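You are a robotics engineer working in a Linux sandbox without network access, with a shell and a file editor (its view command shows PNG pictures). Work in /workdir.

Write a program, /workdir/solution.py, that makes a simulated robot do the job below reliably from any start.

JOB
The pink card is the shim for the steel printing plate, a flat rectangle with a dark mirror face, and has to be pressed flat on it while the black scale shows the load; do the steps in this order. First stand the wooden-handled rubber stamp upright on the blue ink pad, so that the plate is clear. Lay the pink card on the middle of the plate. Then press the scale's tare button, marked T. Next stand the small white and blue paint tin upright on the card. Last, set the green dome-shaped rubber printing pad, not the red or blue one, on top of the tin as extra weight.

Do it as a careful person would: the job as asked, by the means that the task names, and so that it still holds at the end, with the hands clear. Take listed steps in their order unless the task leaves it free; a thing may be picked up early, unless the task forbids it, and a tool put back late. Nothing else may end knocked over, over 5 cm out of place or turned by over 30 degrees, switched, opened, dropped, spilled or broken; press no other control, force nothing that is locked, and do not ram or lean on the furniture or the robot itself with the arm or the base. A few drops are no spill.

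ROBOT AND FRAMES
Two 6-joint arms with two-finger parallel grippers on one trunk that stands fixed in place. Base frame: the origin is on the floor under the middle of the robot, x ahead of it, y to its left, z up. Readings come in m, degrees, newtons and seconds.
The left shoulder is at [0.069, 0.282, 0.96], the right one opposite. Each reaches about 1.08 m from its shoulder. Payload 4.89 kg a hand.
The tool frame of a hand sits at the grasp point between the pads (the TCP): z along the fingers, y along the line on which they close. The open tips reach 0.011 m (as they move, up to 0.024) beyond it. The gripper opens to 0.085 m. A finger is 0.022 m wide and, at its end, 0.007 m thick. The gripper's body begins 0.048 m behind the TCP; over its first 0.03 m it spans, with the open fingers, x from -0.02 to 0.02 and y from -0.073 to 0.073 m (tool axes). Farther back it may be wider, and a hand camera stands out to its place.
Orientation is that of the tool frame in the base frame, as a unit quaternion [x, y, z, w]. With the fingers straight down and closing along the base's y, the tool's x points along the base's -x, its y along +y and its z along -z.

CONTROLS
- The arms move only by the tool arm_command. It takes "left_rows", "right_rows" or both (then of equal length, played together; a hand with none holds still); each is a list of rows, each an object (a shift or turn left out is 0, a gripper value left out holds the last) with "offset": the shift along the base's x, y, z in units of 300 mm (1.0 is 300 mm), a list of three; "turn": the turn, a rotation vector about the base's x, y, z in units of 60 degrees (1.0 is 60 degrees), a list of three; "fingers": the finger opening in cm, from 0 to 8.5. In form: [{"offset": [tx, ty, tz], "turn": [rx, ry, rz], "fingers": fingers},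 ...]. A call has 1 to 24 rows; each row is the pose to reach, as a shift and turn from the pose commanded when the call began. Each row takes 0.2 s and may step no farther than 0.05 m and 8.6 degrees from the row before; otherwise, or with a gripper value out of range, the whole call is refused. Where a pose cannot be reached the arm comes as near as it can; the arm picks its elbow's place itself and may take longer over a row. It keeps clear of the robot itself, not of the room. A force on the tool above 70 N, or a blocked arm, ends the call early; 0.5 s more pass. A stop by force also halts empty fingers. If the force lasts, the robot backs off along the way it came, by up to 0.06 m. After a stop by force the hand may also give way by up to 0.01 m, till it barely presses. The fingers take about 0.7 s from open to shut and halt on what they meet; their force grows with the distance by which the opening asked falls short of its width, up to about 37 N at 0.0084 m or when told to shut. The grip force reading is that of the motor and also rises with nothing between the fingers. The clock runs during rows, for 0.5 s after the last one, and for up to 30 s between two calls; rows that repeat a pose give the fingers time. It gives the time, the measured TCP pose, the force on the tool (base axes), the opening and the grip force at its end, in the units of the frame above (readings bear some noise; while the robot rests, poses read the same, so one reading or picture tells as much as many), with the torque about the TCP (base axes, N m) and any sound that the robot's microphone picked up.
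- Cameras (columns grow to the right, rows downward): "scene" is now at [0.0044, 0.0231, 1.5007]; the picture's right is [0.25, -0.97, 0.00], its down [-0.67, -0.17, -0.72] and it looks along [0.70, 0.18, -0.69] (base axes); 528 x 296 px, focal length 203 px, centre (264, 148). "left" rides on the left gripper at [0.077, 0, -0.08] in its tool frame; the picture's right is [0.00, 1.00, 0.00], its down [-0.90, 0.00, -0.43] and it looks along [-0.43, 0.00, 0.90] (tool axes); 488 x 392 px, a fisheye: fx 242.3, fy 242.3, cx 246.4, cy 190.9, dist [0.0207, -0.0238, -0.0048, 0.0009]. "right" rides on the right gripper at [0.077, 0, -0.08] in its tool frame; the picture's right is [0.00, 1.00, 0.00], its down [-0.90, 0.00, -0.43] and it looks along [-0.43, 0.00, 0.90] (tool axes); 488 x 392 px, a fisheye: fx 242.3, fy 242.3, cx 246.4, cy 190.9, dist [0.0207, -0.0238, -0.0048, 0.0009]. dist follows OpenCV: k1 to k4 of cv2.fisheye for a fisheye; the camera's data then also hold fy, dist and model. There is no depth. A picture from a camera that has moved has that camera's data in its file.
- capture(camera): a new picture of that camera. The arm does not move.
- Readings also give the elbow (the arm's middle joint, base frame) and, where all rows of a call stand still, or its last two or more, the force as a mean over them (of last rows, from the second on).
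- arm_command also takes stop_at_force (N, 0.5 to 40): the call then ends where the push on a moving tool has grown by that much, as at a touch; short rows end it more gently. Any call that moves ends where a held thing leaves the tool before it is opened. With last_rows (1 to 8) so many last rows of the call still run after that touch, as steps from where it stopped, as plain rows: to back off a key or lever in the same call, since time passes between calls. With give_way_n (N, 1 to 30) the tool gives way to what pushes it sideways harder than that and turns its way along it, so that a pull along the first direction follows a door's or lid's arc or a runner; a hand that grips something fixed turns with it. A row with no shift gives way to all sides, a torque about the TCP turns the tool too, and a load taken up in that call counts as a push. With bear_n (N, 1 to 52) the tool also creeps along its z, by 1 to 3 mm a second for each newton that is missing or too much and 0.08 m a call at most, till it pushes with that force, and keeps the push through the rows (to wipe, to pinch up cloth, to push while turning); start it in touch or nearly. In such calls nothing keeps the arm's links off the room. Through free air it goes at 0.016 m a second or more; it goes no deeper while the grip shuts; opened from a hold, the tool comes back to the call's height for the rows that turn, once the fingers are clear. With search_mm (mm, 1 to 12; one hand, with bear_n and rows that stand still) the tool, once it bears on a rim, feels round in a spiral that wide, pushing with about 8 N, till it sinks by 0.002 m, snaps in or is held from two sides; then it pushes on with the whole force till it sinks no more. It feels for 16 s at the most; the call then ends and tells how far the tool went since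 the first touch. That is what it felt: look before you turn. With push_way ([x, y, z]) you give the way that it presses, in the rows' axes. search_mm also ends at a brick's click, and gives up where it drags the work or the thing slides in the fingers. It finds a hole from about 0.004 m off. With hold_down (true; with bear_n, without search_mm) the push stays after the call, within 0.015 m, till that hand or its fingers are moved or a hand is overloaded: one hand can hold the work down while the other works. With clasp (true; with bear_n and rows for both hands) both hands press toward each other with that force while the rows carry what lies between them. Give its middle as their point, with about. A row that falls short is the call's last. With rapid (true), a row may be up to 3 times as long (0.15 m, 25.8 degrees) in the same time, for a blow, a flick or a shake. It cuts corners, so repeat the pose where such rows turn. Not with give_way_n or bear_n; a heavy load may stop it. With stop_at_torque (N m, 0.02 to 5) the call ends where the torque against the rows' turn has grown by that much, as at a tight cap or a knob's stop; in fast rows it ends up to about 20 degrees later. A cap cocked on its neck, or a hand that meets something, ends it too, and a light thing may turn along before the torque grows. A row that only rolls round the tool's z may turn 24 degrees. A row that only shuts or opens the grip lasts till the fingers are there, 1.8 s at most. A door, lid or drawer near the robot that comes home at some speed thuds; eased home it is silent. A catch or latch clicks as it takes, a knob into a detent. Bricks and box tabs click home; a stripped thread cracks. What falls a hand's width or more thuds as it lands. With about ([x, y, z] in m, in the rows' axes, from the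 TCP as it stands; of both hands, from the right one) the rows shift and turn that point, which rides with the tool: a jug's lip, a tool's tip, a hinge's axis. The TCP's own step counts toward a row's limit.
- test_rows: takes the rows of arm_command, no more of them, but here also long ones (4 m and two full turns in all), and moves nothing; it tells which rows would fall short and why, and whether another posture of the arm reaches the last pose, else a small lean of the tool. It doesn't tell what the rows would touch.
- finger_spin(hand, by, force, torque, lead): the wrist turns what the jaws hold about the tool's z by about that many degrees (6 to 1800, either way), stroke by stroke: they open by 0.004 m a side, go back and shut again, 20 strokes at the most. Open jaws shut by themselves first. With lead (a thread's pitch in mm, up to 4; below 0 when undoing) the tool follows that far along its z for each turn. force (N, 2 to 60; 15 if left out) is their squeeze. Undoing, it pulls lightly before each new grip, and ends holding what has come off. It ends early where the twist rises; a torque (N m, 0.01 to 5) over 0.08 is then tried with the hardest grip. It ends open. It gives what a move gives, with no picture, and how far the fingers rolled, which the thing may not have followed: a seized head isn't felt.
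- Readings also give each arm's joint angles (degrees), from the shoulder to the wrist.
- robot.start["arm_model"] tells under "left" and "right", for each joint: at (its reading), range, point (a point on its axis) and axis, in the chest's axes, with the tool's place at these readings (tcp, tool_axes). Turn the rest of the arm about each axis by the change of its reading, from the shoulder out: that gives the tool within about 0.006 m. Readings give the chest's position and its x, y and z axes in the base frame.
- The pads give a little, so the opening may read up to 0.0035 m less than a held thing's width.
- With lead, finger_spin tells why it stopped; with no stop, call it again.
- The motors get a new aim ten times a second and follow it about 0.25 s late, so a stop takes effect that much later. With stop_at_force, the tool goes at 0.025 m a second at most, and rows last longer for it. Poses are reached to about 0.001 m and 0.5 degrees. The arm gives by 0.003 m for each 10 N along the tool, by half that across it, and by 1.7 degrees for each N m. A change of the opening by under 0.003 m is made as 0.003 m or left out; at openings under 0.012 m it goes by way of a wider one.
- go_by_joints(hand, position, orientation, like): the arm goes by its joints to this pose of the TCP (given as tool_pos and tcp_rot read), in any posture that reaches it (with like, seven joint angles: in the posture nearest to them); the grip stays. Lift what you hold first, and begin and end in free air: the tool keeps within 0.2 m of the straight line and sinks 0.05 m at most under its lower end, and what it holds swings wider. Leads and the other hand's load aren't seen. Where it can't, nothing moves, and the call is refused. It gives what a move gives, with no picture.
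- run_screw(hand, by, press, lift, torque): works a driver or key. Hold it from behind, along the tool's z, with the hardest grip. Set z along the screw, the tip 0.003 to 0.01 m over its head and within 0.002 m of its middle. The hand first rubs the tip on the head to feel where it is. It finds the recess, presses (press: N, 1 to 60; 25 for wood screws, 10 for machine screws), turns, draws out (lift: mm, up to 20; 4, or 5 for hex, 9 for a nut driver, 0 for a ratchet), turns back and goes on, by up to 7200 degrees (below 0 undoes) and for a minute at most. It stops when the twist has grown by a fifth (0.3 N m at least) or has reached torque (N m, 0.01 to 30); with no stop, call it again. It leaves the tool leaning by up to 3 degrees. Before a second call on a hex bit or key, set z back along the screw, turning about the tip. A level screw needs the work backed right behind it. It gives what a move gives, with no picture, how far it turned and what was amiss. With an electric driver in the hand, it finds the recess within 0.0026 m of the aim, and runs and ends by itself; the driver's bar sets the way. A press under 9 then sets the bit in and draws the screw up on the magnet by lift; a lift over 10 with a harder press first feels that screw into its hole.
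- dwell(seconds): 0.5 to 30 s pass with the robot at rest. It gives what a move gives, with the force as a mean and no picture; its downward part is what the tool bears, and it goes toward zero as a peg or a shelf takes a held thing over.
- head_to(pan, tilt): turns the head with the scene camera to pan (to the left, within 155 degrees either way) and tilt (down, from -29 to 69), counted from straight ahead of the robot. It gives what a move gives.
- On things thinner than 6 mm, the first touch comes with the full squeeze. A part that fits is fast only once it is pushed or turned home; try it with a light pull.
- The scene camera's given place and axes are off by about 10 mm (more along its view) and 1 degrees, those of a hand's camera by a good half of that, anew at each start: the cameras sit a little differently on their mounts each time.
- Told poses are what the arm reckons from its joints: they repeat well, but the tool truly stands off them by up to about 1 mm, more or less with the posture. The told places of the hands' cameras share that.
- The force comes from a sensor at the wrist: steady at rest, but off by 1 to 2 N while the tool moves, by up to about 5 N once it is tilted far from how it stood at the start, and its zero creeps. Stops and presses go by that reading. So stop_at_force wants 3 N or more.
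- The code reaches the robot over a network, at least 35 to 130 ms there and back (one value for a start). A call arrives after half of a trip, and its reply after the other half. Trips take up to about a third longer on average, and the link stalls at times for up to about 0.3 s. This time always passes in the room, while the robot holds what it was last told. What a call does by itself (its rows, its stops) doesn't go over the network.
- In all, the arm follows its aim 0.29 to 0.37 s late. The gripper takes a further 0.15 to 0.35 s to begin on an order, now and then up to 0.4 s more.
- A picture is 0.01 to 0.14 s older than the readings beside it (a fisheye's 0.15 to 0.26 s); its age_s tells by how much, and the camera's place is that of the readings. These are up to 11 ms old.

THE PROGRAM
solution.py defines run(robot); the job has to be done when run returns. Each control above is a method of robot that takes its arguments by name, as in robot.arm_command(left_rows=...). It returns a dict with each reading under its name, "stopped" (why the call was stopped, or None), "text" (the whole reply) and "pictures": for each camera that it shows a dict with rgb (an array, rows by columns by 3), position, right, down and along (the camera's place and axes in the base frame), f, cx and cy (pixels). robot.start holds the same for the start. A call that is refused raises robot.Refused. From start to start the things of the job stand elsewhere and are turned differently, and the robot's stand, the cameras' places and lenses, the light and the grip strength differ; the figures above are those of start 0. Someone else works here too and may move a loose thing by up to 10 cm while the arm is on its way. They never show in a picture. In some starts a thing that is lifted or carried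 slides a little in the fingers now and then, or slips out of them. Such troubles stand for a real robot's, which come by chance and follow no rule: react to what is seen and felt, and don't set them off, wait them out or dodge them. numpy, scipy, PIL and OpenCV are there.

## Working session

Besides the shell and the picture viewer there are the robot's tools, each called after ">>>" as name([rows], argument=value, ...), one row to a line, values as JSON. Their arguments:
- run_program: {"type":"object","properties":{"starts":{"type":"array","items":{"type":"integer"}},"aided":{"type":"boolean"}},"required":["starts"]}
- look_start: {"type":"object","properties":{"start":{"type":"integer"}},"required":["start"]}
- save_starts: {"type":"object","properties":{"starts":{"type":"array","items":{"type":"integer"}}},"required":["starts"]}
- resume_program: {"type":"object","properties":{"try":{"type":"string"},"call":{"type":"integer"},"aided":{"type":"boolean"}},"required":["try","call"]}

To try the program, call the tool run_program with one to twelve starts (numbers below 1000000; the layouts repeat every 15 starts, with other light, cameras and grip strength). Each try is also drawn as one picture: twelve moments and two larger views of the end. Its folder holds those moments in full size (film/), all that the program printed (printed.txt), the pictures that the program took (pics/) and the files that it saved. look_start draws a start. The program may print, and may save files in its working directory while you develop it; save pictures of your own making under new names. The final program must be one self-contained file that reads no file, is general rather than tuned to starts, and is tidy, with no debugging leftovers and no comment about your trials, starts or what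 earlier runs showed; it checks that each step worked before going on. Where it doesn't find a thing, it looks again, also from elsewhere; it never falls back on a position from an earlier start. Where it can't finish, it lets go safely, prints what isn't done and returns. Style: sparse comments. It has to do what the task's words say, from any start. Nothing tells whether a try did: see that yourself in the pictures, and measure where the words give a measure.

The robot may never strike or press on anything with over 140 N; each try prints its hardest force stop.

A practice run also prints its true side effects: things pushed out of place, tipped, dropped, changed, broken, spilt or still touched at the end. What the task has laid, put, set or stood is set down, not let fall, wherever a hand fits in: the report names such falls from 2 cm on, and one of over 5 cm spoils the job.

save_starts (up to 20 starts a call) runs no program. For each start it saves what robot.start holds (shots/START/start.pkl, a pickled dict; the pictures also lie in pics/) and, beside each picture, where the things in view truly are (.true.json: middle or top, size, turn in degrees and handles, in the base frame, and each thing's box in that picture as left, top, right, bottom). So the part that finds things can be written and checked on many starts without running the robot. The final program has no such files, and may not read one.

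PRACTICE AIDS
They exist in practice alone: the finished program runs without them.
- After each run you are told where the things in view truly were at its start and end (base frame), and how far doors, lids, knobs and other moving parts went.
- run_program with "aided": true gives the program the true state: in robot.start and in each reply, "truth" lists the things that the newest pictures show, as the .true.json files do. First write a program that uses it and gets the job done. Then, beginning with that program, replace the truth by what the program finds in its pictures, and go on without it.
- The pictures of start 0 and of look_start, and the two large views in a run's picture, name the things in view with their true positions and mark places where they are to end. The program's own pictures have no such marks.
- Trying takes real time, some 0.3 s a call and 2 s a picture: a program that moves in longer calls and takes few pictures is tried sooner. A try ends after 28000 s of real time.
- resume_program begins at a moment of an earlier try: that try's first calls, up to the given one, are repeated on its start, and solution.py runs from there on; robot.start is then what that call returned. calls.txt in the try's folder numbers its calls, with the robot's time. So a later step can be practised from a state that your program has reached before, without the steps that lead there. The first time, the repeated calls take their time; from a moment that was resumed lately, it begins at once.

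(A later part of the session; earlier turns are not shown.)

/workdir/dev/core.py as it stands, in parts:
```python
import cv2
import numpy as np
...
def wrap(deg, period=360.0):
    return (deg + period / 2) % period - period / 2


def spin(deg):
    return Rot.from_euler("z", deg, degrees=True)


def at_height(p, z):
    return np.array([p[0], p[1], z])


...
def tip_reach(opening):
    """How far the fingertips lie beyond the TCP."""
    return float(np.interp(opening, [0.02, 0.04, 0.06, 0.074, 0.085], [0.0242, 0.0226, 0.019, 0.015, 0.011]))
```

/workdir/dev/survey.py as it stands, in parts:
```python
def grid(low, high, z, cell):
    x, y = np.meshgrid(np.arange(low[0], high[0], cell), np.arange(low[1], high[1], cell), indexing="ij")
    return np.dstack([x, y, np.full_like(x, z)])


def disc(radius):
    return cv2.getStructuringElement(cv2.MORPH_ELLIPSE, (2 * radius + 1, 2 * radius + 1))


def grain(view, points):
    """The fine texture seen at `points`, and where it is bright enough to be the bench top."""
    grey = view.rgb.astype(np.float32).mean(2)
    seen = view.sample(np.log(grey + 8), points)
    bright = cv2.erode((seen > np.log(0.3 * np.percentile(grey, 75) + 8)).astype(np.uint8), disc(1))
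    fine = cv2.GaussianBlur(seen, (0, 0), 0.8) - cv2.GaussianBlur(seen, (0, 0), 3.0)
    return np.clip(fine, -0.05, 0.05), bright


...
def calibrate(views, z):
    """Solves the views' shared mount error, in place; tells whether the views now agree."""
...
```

View /workdir/v/a.png

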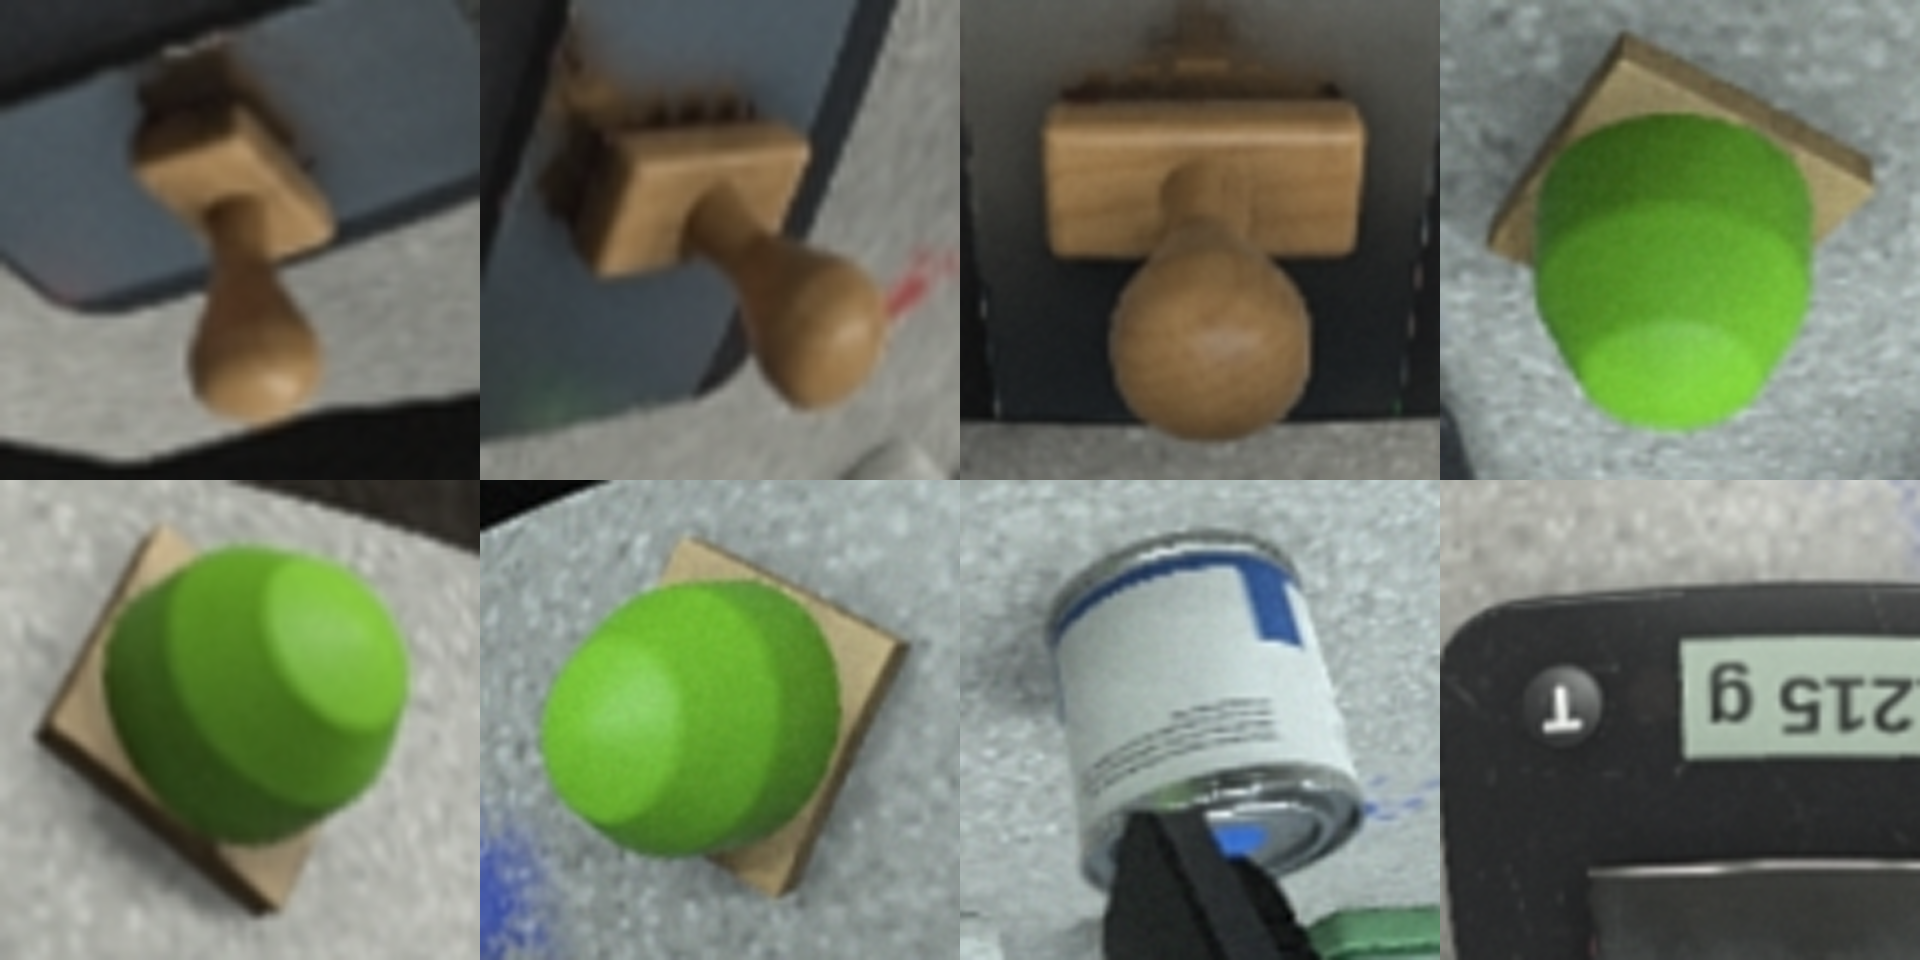

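```bash
cd /workdir; cat > dev/view.py <<'E'


def ring(radius, z, n=24):
    a = np.arange(n) * 2 * np.pi / n
    return np.c_[radius * np.cos(a), radius * np.sin(a), np.full(n, z)]


def lathe(*profile):
    """Convex body of revolution from (radius, height) pairs."""
    return np.vstack([ring(r, z) for r, z in profile])


def box(xs, ys, zs, n=3):
    return np.stack(np.meshgrid(np.linspace(*xs, n), np.linspace(*ys, n), zs), -1).reshape(-1, 3)


def disc(radius):
    return cv2.getStructuringElement(cv2.MORPH_ELLIPSE, (2 * radius + 1, 2 * radius + 1))


def gripper_parts(opening):
    """Convex parts that cover the gripper as its camera sees it, in the tool frame."""
    half, tip = opening / 2, tip_reach(opening)
    pad = box((-0.012, 0.012), (half - 0.001, half + 0.012), (tip - 0.042, tip - 0.02, tip + 0.001))
    links = np.vstack([box((-0.021, 0.021), (half - 0.004, half + 0.033), (tip - 0.038,)),
                       box((-0.021, 0.021), (0.003, 0.078), (-0.06, -0.085))])
    palm = box((-0.02, 0.04), (-0.04, 0.04), (-0.065, -0.09))
    return [pad, links, pad * [1, -1, 1], links * [1, -1, 1], palm]


# hue, its tolerance, least saturation and least brightness; the bench is grey and has brightness 1
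COLOURS = {"pink": (332, 22, 0.13, 0.6), "blue": (221, 14, 0.33, 0.3), "green": (92, 16, 0.33, 0.15),
           "wood": (32, 11, 0.2, 0.35)}


class View:
    """One picture, with its camera's pose corrected by the mount error (shift, turn)."""

    def __init__(self, picture, mount, gripper=()):
        self.picture, self.mount, self.gripper = picture, mount, gripper
        self.rgb = picture["rgb"]
        self.centre = np.array([picture["cx"], picture["cy"]])
        self.angles = np.linspace(0.0, 1.4, 400)
        self.radii = picture["f"] * self.angles * np.polyval([*picture["dist"][::-1], 1.0], self.angles ** 2)
        self.told_axes = np.array([picture[k] for k in ("right", "down", "along")]).T
        smooth = cv2.GaussianBlur(self.rgb.astype(np.float32), (0, 0), 0.8)
        grey = smooth.mean(2)
        self.lit = cv2.erode(ndimage.binary_fill_holes(np.pad(smooth.max(2) > 14, ((1, 1), (0, 0)),
                             constant_values=True))[1:-1].astype(np.uint8), disc(3)) > 0
        bench = (grey > 0.55 * np.percentile(grey, 92)) & (np.ptp(smooth, axis=2) < 0.18 * grey)
        self.balanced = smooth / (np.median(smooth[bench], 0) if bench.any() else np.float32(160))
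        self.hsv = cv2.cvtColor(self.balanced, cv2.COLOR_RGB2HSV)

    def pose(self):
        turn = cv2.Rodrigues(self.mount[3:])[0]
        return self.picture["position"] + self.told_axes @ self.mount[:3], self.told_axes @ turn

    def project(self, points):
        origin, axes = self.pose()
        local = (np.asarray(points) - origin) @ axes
        side = np.hypot(local[..., 0], local[..., 1]) + 1e-12
        radius = np.interp(np.arctan2(side, local[..., 2]), self.angles, self.radii, right=1e3)
        return self.centre + local[..., :2] * (radius / side)[..., None]

    def rays(self, pixels):
        offset = np.asarray(pixels, float) - self.centre
        radius = np.linalg.norm(offset, axis=-1, keepdims=True) + 1e-9
        angle = np.interp(radius, self.radii, self.angles)
        return np.concatenate([offset / radius * np.sin(angle), np.cos(angle)], -1) @ self.pose()[1].T

    def on_plane(self, pixels, z):
        origin, rays = self.pose()[0], self.rays(pixels)
        return origin + rays * ((z - origin[2]) / np.minimum(rays[..., 2:], -0.05))

    def sample(self, image, points):
        uv = self.project(points).astype(np.float32)
        return cv2.remap(image, uv[..., 0], uv[..., 1], cv2.INTER_LINEAR)

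    def draw(self, parts, corner=(0, 0), size=None, zoom=1):
        """Silhouette of convex parts in a window of the picture."""
        width, height = self.rgb.shape[1::-1] if size is None else size
        canvas = np.zeros((height * zoom, width * zoom), np.uint8)
        for part in parts:
            outline = ((self.project(part) - corner + 0.5) * zoom - 0.5) * 16
            cv2.fillConvexPoly(canvas, cv2.convexHull(outline.round().astype(np.int32)), 255, cv2.LINE_8, 4)
        return cv2.resize(canvas, (width, height), interpolation=cv2.INTER_AREA).astype(np.float32) / 255

    @cached_property
    def open_sight(self):
        """1 where the picture shows the room, 0 on the gripper and outside the lens's circle."""
        return (self.lit & (cv2.dilate(self.draw(self.gripper), disc(2)) == 0)).astype(np.float32)

    def coloured(self, name):
        hue, spread, saturation, brightness = COLOURS[name]
        h, s, v = cv2.split(self.hsv)
        return ((np.abs(wrap(h - hue)) < spread) & (s > saturation) & (v > brightness)).astype(np.uint8)
E
sed -i 's/^import cv2$/from functools import cached_property\n\nimport cv2/' dev/core.py
python3 - <<'E'
s=open('/workdir/dev/survey.py').read()
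a=s.index('def disc'); b=s.index('def grain'); open('/workdir/dev/survey.py','w').write(s[:a]+s[b:])
E
cat > dev/load.py <<'E'
import sys,glob,pickle,time,os
exec(''.join(open('/workdir/dev/'+f+'.py').read() for f in ('core','view','survey','find') if os.path.exists('/workdir/dev/'+f+'.py')))
np.set_printoptions(precision=4,suppress=True,linewidth=200)
def mkview(pic,mount,op=0.085):
    A=np.array([pic[k] for k in('right','down','along')]).T
    C=np.array([[0,1,0],[-0.9033,0,-0.4289],[-0.4289,0,0.9033]]).T
    R=A@C.T; p=pic['position']-R@[0.0766,0,-0.08]
    return View(pic,mount,[g@R.T+p for g in gripper_parts(op)])
def load(d):
    log=pickle.load(open(d+'/log.pkl','rb')); V={}
    cf=d+'/mounts.pkl'; M=pickle.load(open(cf,'rb')) if os.path.exists(cf) else {}
    for side in('left','right'):
        mount=M.get(side,np.zeros(6)); V[side]=[mkview(r['pictures'][side],mount) for t,c,r in log if c==side]
        if side not in M: calibrate(V[side][:4],0.91); M[side]=mount
    pickle.dump(M,open(cf,'wb'))
    return V,{t['name']:t for _,_,r in log for t in r['truth']}
E
cat > dev/t_shape.py <<'E'
exec(open('dev/load.py').read())
data=[load(d) for d in sorted(glob.glob('runs/00[256]_*'))]
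def stamp(x): return [box((-x[0],x[0]),(-x[1],x[1]),(x[2],x[3])), lathe((x[4],x[3]),(x[4],x[5])), lathe((x[4],x[5]),*[(x[6]*np.cos(a),x[7]+(0.078-x[7])*np.sin(a)) for a in np.radians([-20,0,25,50,75])])]
def dome(x): return [lathe((x[0],x[1]),(x[2],x[3]),(x[4],x[5]),(0.003,0.056))]
for name,col,model,x0 in(('rubber stamp','wood',stamp,[.031,.016,.005,.022,.007,.035,.0155,.062]),('spare printing pad','green',dome,[.027,.008,.026,.03,.016,.05])):
    W=[]
    for V,T in data:
        t=T[name]; p=at_height(t['centre'],t['foot_top_z'][0]); R=spin(t['yaw'])
        for v in V['left']+V['right']:
            uv=v.project(np.vstack([R.apply(q)+p for q in model(x0)])); lo=(uv.min(0)-6).astype(int); hi=(uv.max(0)+6).astype(int)
            if lo.min()<0 or hi[0]>487 or hi[1]>391 or v.open_sight[lo[1]:hi[1],lo[0]:hi[0]].mean()<0.97 or (hi-lo).max()<45: continue
            W.append((v,R,p,lo,hi-lo,v.coloured(col)[lo[1]:hi[1],lo[0]:hi[0]].astype(np.float32)))
    def f(x): return np.concatenate([cv2.GaussianBlur(v.draw([R.apply(q)+p for q in model(x)],lo,sz,3)-m,(0,0),1).ravel() for v,R,p,lo,sz,m in W])
    r=least_squares(f,x0,diff_step=0.04,x_scale=0.001,max_nfev=12); print(name,len(W),r.x)
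    ims=[]
    for v,R,p,lo,sz,m in W[::max(1,len(W)//12)][:12]:
        im=cv2.resize(v.rgb[lo[1]:lo[1]+sz[1],lo[0]:lo[0]+sz[0],::-1],(150,150)); d=cv2.resize(v.draw([R.apply(q)+p for q in model(r.x)],lo,sz,3),(150,150)); mm=cv2.resize(m,(150,150))
        ims.append(np.vstack([im,(np.dstack([d*0,d,mm])*255).astype(np.uint8)]))
    cv2.imwrite('v/%s.png'%col,np.hstack(ims))
a,b=cv2.imread('v/wood.png'),cv2.imread('v/green.png'); w=min(a.shape[1],b.shape[1])
V=data[0][0]['right']; c=np.hstack([(v.rgb[:,:,::-1]*(0.45+0.55*v.open_sight[...,None])+[40,0,0]*(1-v.open_sight[...,None])).astype(np.uint8) for v in V[2:6]])
cv2.imwrite('v/a.png',np.vstack([a[:,:w],b[:,:w],c[:,:w]]))
E
time python3 dev/t_shape.py
```

```text
rubber stamp 46 [0.0313 0.0158 0.0056 0.0168 0.0068 0.0321 0.0163 0.0627]
spare printing pad 38 [0.0275 0.0121 0.0259 0.0311 0.016  0.0513]
real	2m13.644s
user	2m9.701s
sys	0m8.054s
```

View /workdir/v/a.png

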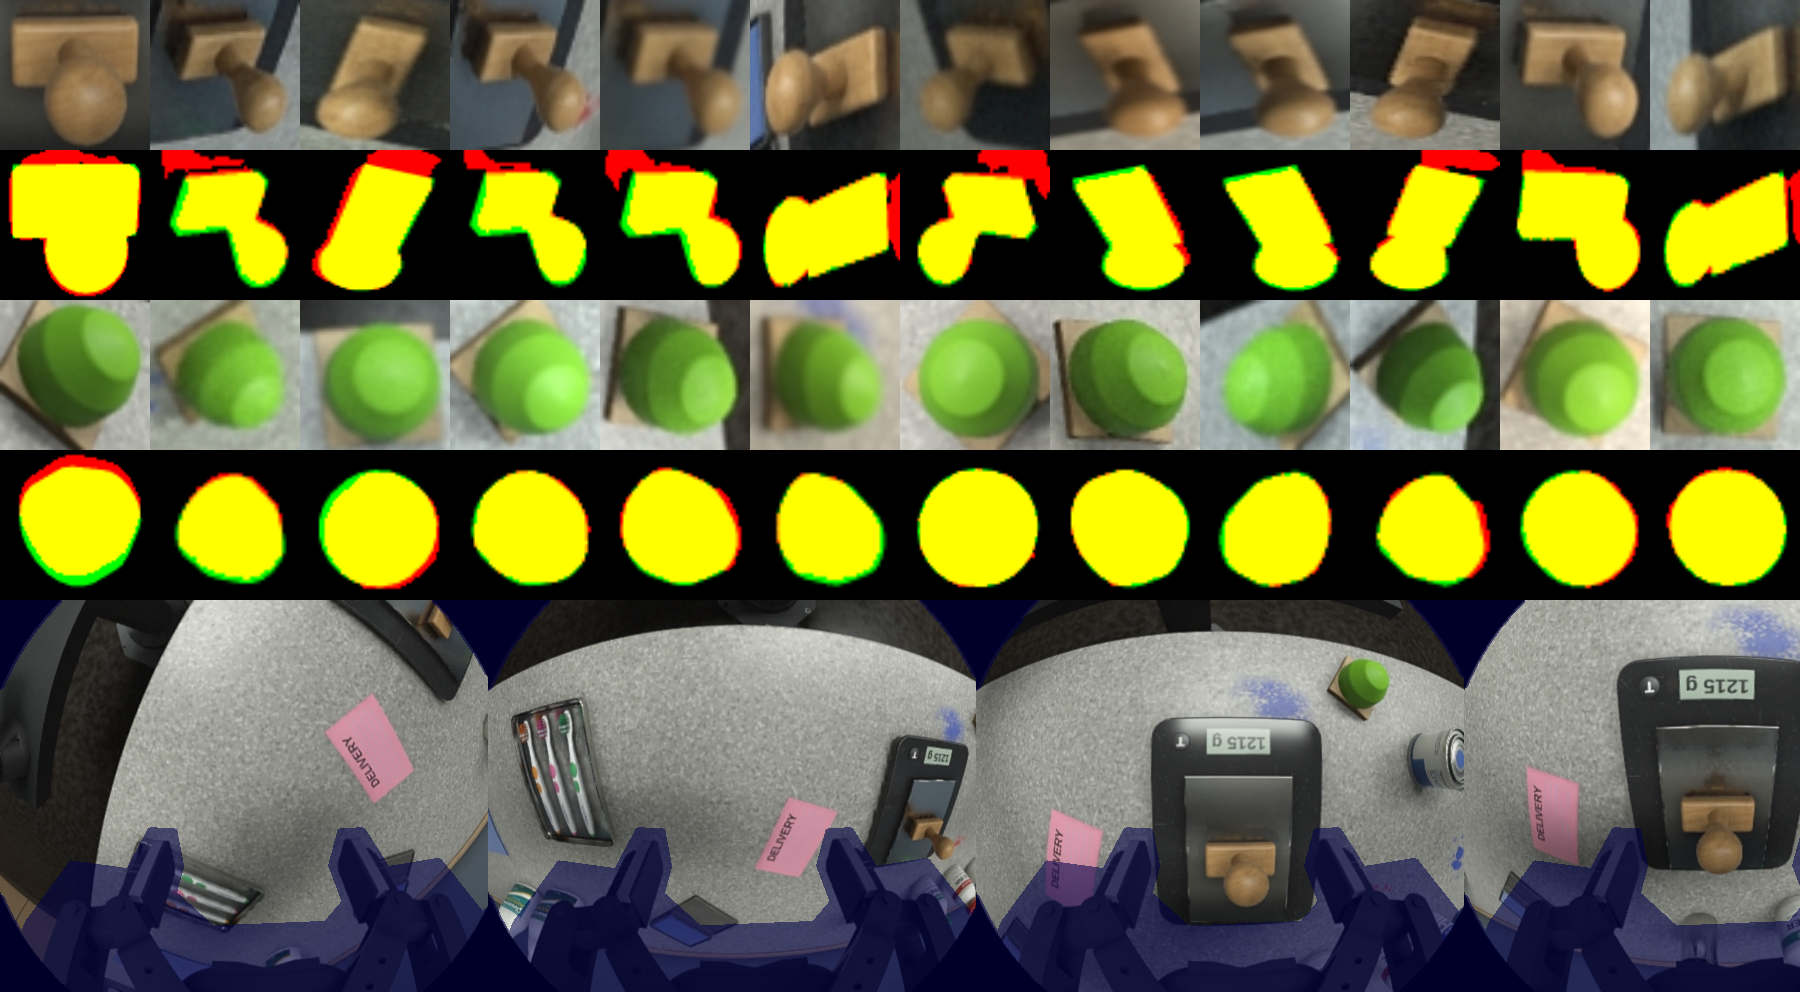

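```bash
cd /workdir
cat > dev/t_sc.py <<'E'
exec(open('dev/load.py').read())
ims=[]
for d in sorted(glob.glob('runs/006_*'))+sorted(glob.glob('runs/005_*'))[:3]:
    V,T=load(d); p=np.array(T['steel printing plate']['centre'])
    for v in V['left']+V['right']:
        G=grid(p[:2]-[0.16,0.11],p[:2]+[0.12,0.11],0.938,0.001)[:280,:220]
        if v.sample(v.open_sight,G).mean()>0.75: ims.append(v.sample(v.rgb,G)[::-1,::-1,::-1])
ims=ims[:24]; ims+=[ims[0]*0]*(24-len(ims))
cv2.imwrite('v/a.png',np.vstack([np.hstack(ims[i:i+8]) for i in range(0,24,8)]))
E
python3 dev/t_sc.py
```

```text
(no output)
```

View /workdir/v/a.png

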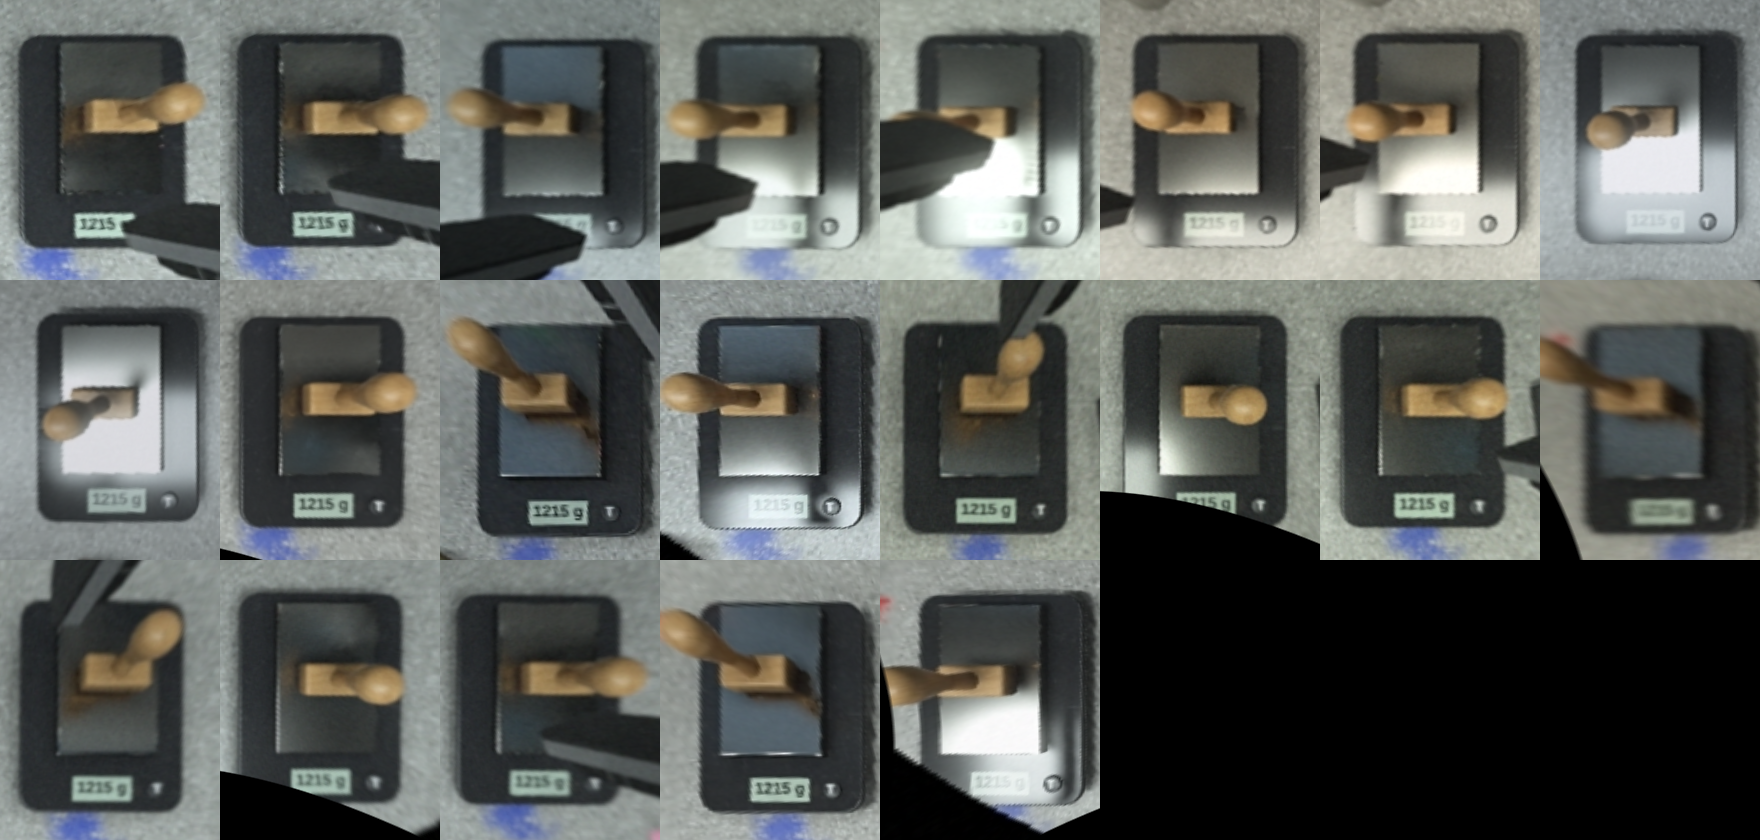

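```bash
cd /workdir && ls -la . dev runs && cat dev/core.py dev/view.py dev/survey.py
```

```text
.:
total 52
drwxr-xr-x  8 agent agent 4096 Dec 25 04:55 .
drwxr-xr-x 22 root  root  4096 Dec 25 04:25 ..
drwxr-xr-x  2 agent agent 4096 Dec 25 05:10 dev
-rw-r--r--  1 agent agent  474 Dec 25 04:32 mont.py
drwxr-xr-x  2 agent agent 4096 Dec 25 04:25 pics
drwxr-xr-x 19 agent agent 4096 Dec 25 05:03 runs
drwxr-xr-x 17 agent agent 4096 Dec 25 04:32 shots
-rw-r--r--  1 agent agent 5273 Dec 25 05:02 solution.py
drwxr-xr-x  3 agent agent 4096 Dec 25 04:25 start0
-rw-r--r--  1 agent agent  660 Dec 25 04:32 summ.py
drwxr-xr-x  2 agent agent 4096 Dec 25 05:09 v

dev:
total 84
drwxr-xr-x 2 agent agent 4096 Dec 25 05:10 .
drwxr-xr-x 8 agent agent 4096 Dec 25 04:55 ..
-rw-r--r-- 1 agent agent 1728 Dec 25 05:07 core.py
-rw-r--r-- 1 agent agent 1185 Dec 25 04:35 e1.py
-rw-r--r-- 1 agent agent 1065 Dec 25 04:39 e2.py
-rw-r--r-- 1 agent agent  982 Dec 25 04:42 e3.py
-rw-r--r-- 1 agent agent  893 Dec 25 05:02 e4.py
-rw-r--r-- 1 agent agent 1676 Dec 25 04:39 kin.py
-rw-r--r-- 1 agent agent 2691 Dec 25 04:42 lib0.py
-rw-r--r-- 1 agent agent  958 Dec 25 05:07 load.py
-rw-r--r-- 1 agent agent  645 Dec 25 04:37 m.py
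-rw-r--r-- 1 agent agent 4701 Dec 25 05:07 survey.py
-rw-r--r-- 1 agent agent 2802 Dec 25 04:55 t_cal.py
-rw-r--r-- 1 agent agent 1369 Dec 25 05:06 t_col.py
-rw-r--r-- 1 agent agent 1359 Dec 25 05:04 t_map.py
-rw-r--r-- 1 agent agent  513 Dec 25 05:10 t_sc.py
-rw-r--r-- 1 agent agent 1978 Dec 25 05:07 t_shape.py
-rw-r--r-- 1 agent agent 4704 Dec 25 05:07 view.py
-rw-r--r-- 1 agent agent  669 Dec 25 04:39 vis.py

runs:
total 76
drwxr-xr-x 19 agent agent 4096 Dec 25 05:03 .
drwxr-xr-x  8 agent agent 4096 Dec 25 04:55 ..
drwxr-xr-x  4 agent agent 4096 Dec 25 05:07 002_start0
drwxr-xr-x  4 agent agent 4096 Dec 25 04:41 003_start9
drwxr-xr-x  4 agent agent 4096 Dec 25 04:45 004_start9
drwxr-xr-x  4 agent agent 4096 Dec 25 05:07 005_start15
drwxr-xr-x  4 agent agent 4096 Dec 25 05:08 005_start17
drwxr-xr-x  4 agent agent 4096 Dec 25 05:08 005_start18
drwxr-xr-x  4 agent agent 4096 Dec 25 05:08 005_start20
drwxr-xr-x  4 agent agent 4096 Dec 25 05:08 005_start21
drwxr-xr-x  4 agent agent 4096 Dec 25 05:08 005_start22
drwxr-xr-x  4 agent agent 4096 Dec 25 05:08 005_start23
drwxr-xr-x  4 agent agent 4096 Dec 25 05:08 005_start26
drwxr-xr-x  4 agent agent 4096 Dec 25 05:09 005_start27
drwxr-xr-x  4 agent agent 4096 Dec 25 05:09 005_start29
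drwxr-xr-x  4 agent agent 4096 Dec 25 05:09 006_start30
drwxr-xr-x  4 agent agent 4096 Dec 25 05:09 006_start35
drwxr-xr-x  4 agent agent 4096 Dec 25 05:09 006_start38
drwxr-xr-x  4 agent agent 4096 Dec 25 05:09 006_start42
from functools import cached_property

import cv2
import numpy as np
from scipy import ndimage
from scipy.optimize import least_squares
from scipy.spatial import cKDTree
from scipy.spatial.transform import Rotation as Rot

UP = np.array([0.0, 0.0, 1.0])


class Unfinished(Exception):
    """A step cannot be completed."""


def unit(v):
    return v / np.linalg.norm(v, axis=-1, keepdims=True)


def heading(deg):
    return np.array([np.cos(np.radians(deg)), np.sin(np.radians(deg)), 0.0])


def bearing(v):
    return np.degrees(np.arctan2(v[1], v[0]))


def wrap(deg, period=360.0):
    return (deg + period / 2) % period - period / 2


def spin(deg):
    return Rot.from_euler("z", deg, degrees=True)


def at_height(p, z):
    return np.array([p[0], p[1], z])


def pointing_down(yaw=0.0, lean=0.0):
    """Fingers down, closing across the heading `yaw` and leaning towards it."""
    return spin(yaw) * Rot.from_euler("y", 180.0 - lean, degrees=True)


def pointing_ahead(yaw, dip):
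    """Fingers one above the other, along the heading `yaw` and dipping below it."""
    return pointing_down(yaw, 90.0 - dip) * spin(-90.0)


def between(start, end, step=0.04, turn=8.0):
    """Evenly spaced poses after `start`, up to and including `end`."""
    shift, twist = end[0] - start[0], (end[1] * start[1].inv()).as_rotvec()
    n = int(np.ceil(max(1e-6, np.linalg.norm(shift) / step, np.degrees(np.linalg.norm(twist)) / turn)))
    return [(start[0] + shift * i / n, Rot.from_rotvec(twist * i / n) * start[1]) for i in range(1, n + 1)]


def tip_reach(opening):
    """How far the fingertips lie beyond the TCP."""
    return float(np.interp(opening, [0.02, 0.04, 0.06, 0.074, 0.085], [0.0242, 0.0226, 0.019, 0.015, 0.011]))


def ring(radius, z, n=24):
    a = np.arange(n) * 2 * np.pi / n
    return np.c_[radius * np.cos(a), radius * np.sin(a), np.full(n, z)]


def lathe(*profile):
    """Convex body of revolution from (radius, height) pairs."""
    return np.vstack([ring(r, z) for r, z in profile])


def box(xs, ys, zs, n=3):
    return np.stack(np.meshgrid(np.linspace(*xs, n), np.linspace(*ys, n), zs), -1).reshape(-1, 3)


def disc(radius):
    return cv2.getStructuringElement(cv2.MORPH_ELLIPSE, (2 * radius + 1, 2 * radius + 1))


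def gripper_parts(opening):
    """Convex parts that cover the gripper as its camera sees it, in the tool frame."""
    half, tip = opening / 2, tip_reach(opening)
    pad = box((-0.012, 0.012), (half - 0.001, half + 0.012), (tip - 0.042, tip - 0.02, tip + 0.001))
    links = np.vstack([box((-0.021, 0.021), (half - 0.004, half + 0.033), (tip - 0.038,)),
                       box((-0.021, 0.021), (0.003, 0.078), (-0.06, -0.085))])
    palm = box((-0.02, 0.04), (-0.04, 0.04), (-0.065, -0.09))
    return [pad, links, pad * [1, -1, 1], links * [1, -1, 1], palm]


# hue, its tolerance, least saturation and least brightness; the bench is grey and has brightness 1
COLOURS = {"pink": (332, 22, 0.13, 0.6), "blue": (221, 14, 0.33, 0.3), "green": (92, 16, 0.33, 0.15),
           "wood": (32, 11, 0.2, 0.35)}


class View:
    """One picture, with its camera's pose corrected by the mount error (shift, turn)."""

    def __init__(self, picture, mount, gripper=()):
        self.picture, self.mount, self.gripper = picture, mount, gripper
        self.rgb = picture["rgb"]
        self.centre = np.array([picture["cx"], picture["cy"]])
        self.angles = np.linspace(0.0, 1.4, 400)
        self.radii = picture["f"] * self.angles * np.polyval([*picture["dist"][::-1], 1.0], self.angles ** 2)
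        self.told_axes = np.array([picture[k] for k in ("right", "down", "along")]).T
        smooth = cv2.GaussianBlur(self.rgb.astype(np.float32), (0, 0), 0.8)
        grey = smooth.mean(2)
        self.lit = cv2.erode(ndimage.binary_fill_holes(np.pad(smooth.max(2) > 14, ((1, 1), (0, 0)),
                             constant_values=True))[1:-1].astype(np.uint8), disc(3)) > 0
        bench = (grey > 0.55 * np.percentile(grey, 92)) & (np.ptp(smooth, axis=2) < 0.18 * grey)
        self.balanced = smooth / (np.median(smooth[bench], 0) if bench.any() else np.float32(160))
        self.hsv = cv2.cvtColor(self.balanced, cv2.COLOR_RGB2HSV)

    def pose(self):
        turn = cv2.Rodrigues(self.mount[3:])[0]
        return self.picture["position"] + self.told_axes @ self.mount[:3], self.told_axes @ turn

    def project(self, points):
        origin, axes = self.pose()
        local = (np.asarray(points) - origin) @ axes
        side = np.hypot(local[..., 0], local[..., 1]) + 1e-12
        radius = np.interp(np.arctan2(side, local[..., 2]), self.angles, self.radii, right=1e3)
        return self.centre + local[..., :2] * (radius / side)[..., None]

    def rays(self, pixels):
        offset = np.asarray(pixels, float) - self.centre
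        radius = np.linalg.norm(offset, axis=-1, keepdims=True) + 1e-9
        angle = np.interp(radius, self.radii, self.angles)
        return np.concatenate([offset / radius * np.sin(angle), np.cos(angle)], -1) @ self.pose()[1].T

    def on_plane(self, pixels, z):
        origin, rays = self.pose()[0], self.rays(pixels)
        return origin + rays * ((z - origin[2]) / np.minimum(rays[..., 2:], -0.05))

    def sample(self, image, points):
        uv = self.project(points).astype(np.float32)
        return cv2.remap(image, uv[..., 0], uv[..., 1], cv2.INTER_LINEAR)

    def draw(self, parts, corner=(0, 0), size=None, zoom=1):
        """Silhouette of convex parts in a window of the picture."""
        width, height = self.rgb.shape[1::-1] if size is None else size
        canvas = np.zeros((height * zoom, width * zoom), np.uint8)
        for part in parts:
            outline = ((self.project(part) - corner + 0.5) * zoom - 0.5) * 16
            cv2.fillConvexPoly(canvas, cv2.convexHull(outline.round().astype(np.int32)), 255, cv2.LINE_8, 4)
        return cv2.resize(canvas, (width, height), interpolation=cv2.INTER_AREA).astype(np.float32) / 255

    @cached_property
    def open_sight(self):
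        """1 where the picture shows the room, 0 on the gripper and outside the lens's circle."""
        return (self.lit & (cv2.dilate(self.draw(self.gripper), disc(2)) == 0)).astype(np.float32)

    def coloured(self, name):
        hue, spread, saturation, brightness = COLOURS[name]
        h, s, v = cv2.split(self.hsv)
        return ((np.abs(wrap(h - hue)) < spread) & (s > saturation) & (v > brightness)).astype(np.uint8)


def grid(low, high, z, cell):
    x, y = np.meshgrid(np.arange(low[0], high[0], cell), np.arange(low[1], high[1], cell), indexing="ij")
    return np.dstack([x, y, np.full_like(x, z)])


def grain(view, points):
    """The fine texture seen at `points`, and where it is bright enough to be the bench top."""
    grey = view.rgb.astype(np.float32).mean(2)
    seen = view.sample(np.log(grey + 8), points)
    bright = cv2.erode((seen > np.log(0.3 * np.percentile(grey, 75) + 8)).astype(np.uint8), disc(1))
    fine = cv2.GaussianBlur(seen, (0, 0), 0.8) - cv2.GaussianBlur(seen, (0, 0), 3.0)
    return np.clip(fine, -0.05, 0.05), bright


def peak_offset(before, top, after):
    return (after - before) / (2 * (2 * top - after - before) + 1e-9)


def texture_matches(views, z, search, cell=0.0015, half=16):
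    """Pixels that show the same spot of the bench, for each pair of views."""
    middle = np.mean([v.pose()[0] for v in views], 0)
    points = grid(middle - 0.4, middle + 0.45, z, cell)
    grains, span, found = [grain(v, points) for v in views], half + search, []
    for i, j in zip(*np.triu_indices(len(views), 1)):
        usable = cv2.erode(grains[i][1] & grains[j][1], np.ones((2 * half + 1,) * 2))
        pairs = []
        for r in range(span, points.shape[0] - span, 24):
            for c in range(span, points.shape[1] - span, 24):
                if not usable[r, c]:
                    continue
                score = cv2.matchTemplate(grains[j][0][r - span:r + span + 1, c - span:c + span + 1],
                                          grains[i][0][r - half:r + half + 1, c - half:c + half + 1],
                                          cv2.TM_CCOEFF_NORMED)
                _, best, _, (v, u) = cv2.minMaxLoc(score)
                if best > 0.45 and 0 < min(u, v) and max(u, v) < 2 * search:
                    shift = [u + peak_offset(*score[u - 1:u + 2, v]) - search,
                             v + peak_offset(*score[u, v - 1:v + 2]) - search, 0]
                    pairs.append((points[r, c], points[r, c] + np.multiply(shift, cell)))
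        if pairs:
            pairs = np.array(pairs)
            found.append((views[i], views[j], views[i].project(pairs[:, 0]), views[j].project(pairs[:, 1])))
    return found


def calibrate(views, z):
    """Solves the views' shared mount error, in place; tells whether the views now agree."""
    mount = views[0].mount
    for search in (14, 4):
        matches = texture_matches(views, z, search)
        if sum(len(m[2]) for m in matches) < 60:
            return False

        def misfit(x):
            mount[:] = x
            gaps = [(a.on_plane(p, z) - b.on_plane(q, z))[:, :2].ravel() for a, b, p, q in matches]
            return np.concatenate([*gaps, 0.05 * x]) / 0.0005

        left = misfit(least_squares(misfit, mount.copy(), loss="cauchy", x_scale=0.001).x)
    return np.median(np.abs(left)) < 2.0


def stereo(first, second, step=0.004):
    """Points seen in two views taken a short way apart."""
    if (second.pose()[0] - first.pose()[0]) @ first.told_axes[:, 0] < 0:
        first, second = second, first
    eye, base = first.pose()[0], second.pose()[0] - first.pose()[0]
    across = unit(base)
    ahead = unit(first.told_axes[:, 2] - across * (first.told_axes[:, 2] @ across))
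    roll, swing = np.meshgrid(np.arange(-0.8, 0.8, step), np.arange(-1.45, 1.0, step), indexing="ij")
    outward = np.cos(roll)[..., None] * ahead + np.sin(roll)[..., None] * np.cross(ahead, across)
    rays = np.cos(swing)[..., None] * outward + np.sin(swing)[..., None] * across
    pair = [v.sample(cv2.GaussianBlur(v.rgb, (0, 0), 0.7), v.pose()[0] + rays) for v in (first, second)]
    matcher = cv2.StereoSGBM_create(0, 96, 5, P1=400, P2=2400, disp12MaxDiff=1, preFilterCap=31,
                                    uniquenessRatio=15, speckleWindowSize=150, speckleRange=1,
                                    mode=cv2.STEREO_SGBM_MODE_HH)
    shift = matcher.compute(*pair).astype(np.float32) / 16
    columns, rows = np.meshgrid(*[np.arange(n, dtype=np.float32) for n in shift.shape[::-1]])
    a = pair[0].astype(np.float32).mean(2)
    b = cv2.remap(pair[1], columns - shift, rows, cv2.INTER_LINEAR).astype(np.float32).mean(2)
    a_rise, b_rise = (cv2.Sobel(g, -1, 1, 0) / 8 for g in (a, b))
    both, a_power, b_power = (cv2.blur(g, (7, 7)) for g in (a_rise * b_rise, a_rise ** 2, b_rise ** 2))
    sure = (shift > 8) & (both > 0.42 * (a_power + b_power)) & (a_power > 1.0)
    sure &= cv2.erode(np.minimum(a, b), disc(2)) > 0.25 * np.percentile(a, 80)
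    parallax = shift[sure] * step
    return eye + rays[sure] * (np.linalg.norm(base) * np.cos(swing[sure] - parallax) / np.sin(parallax))[:, None]
```

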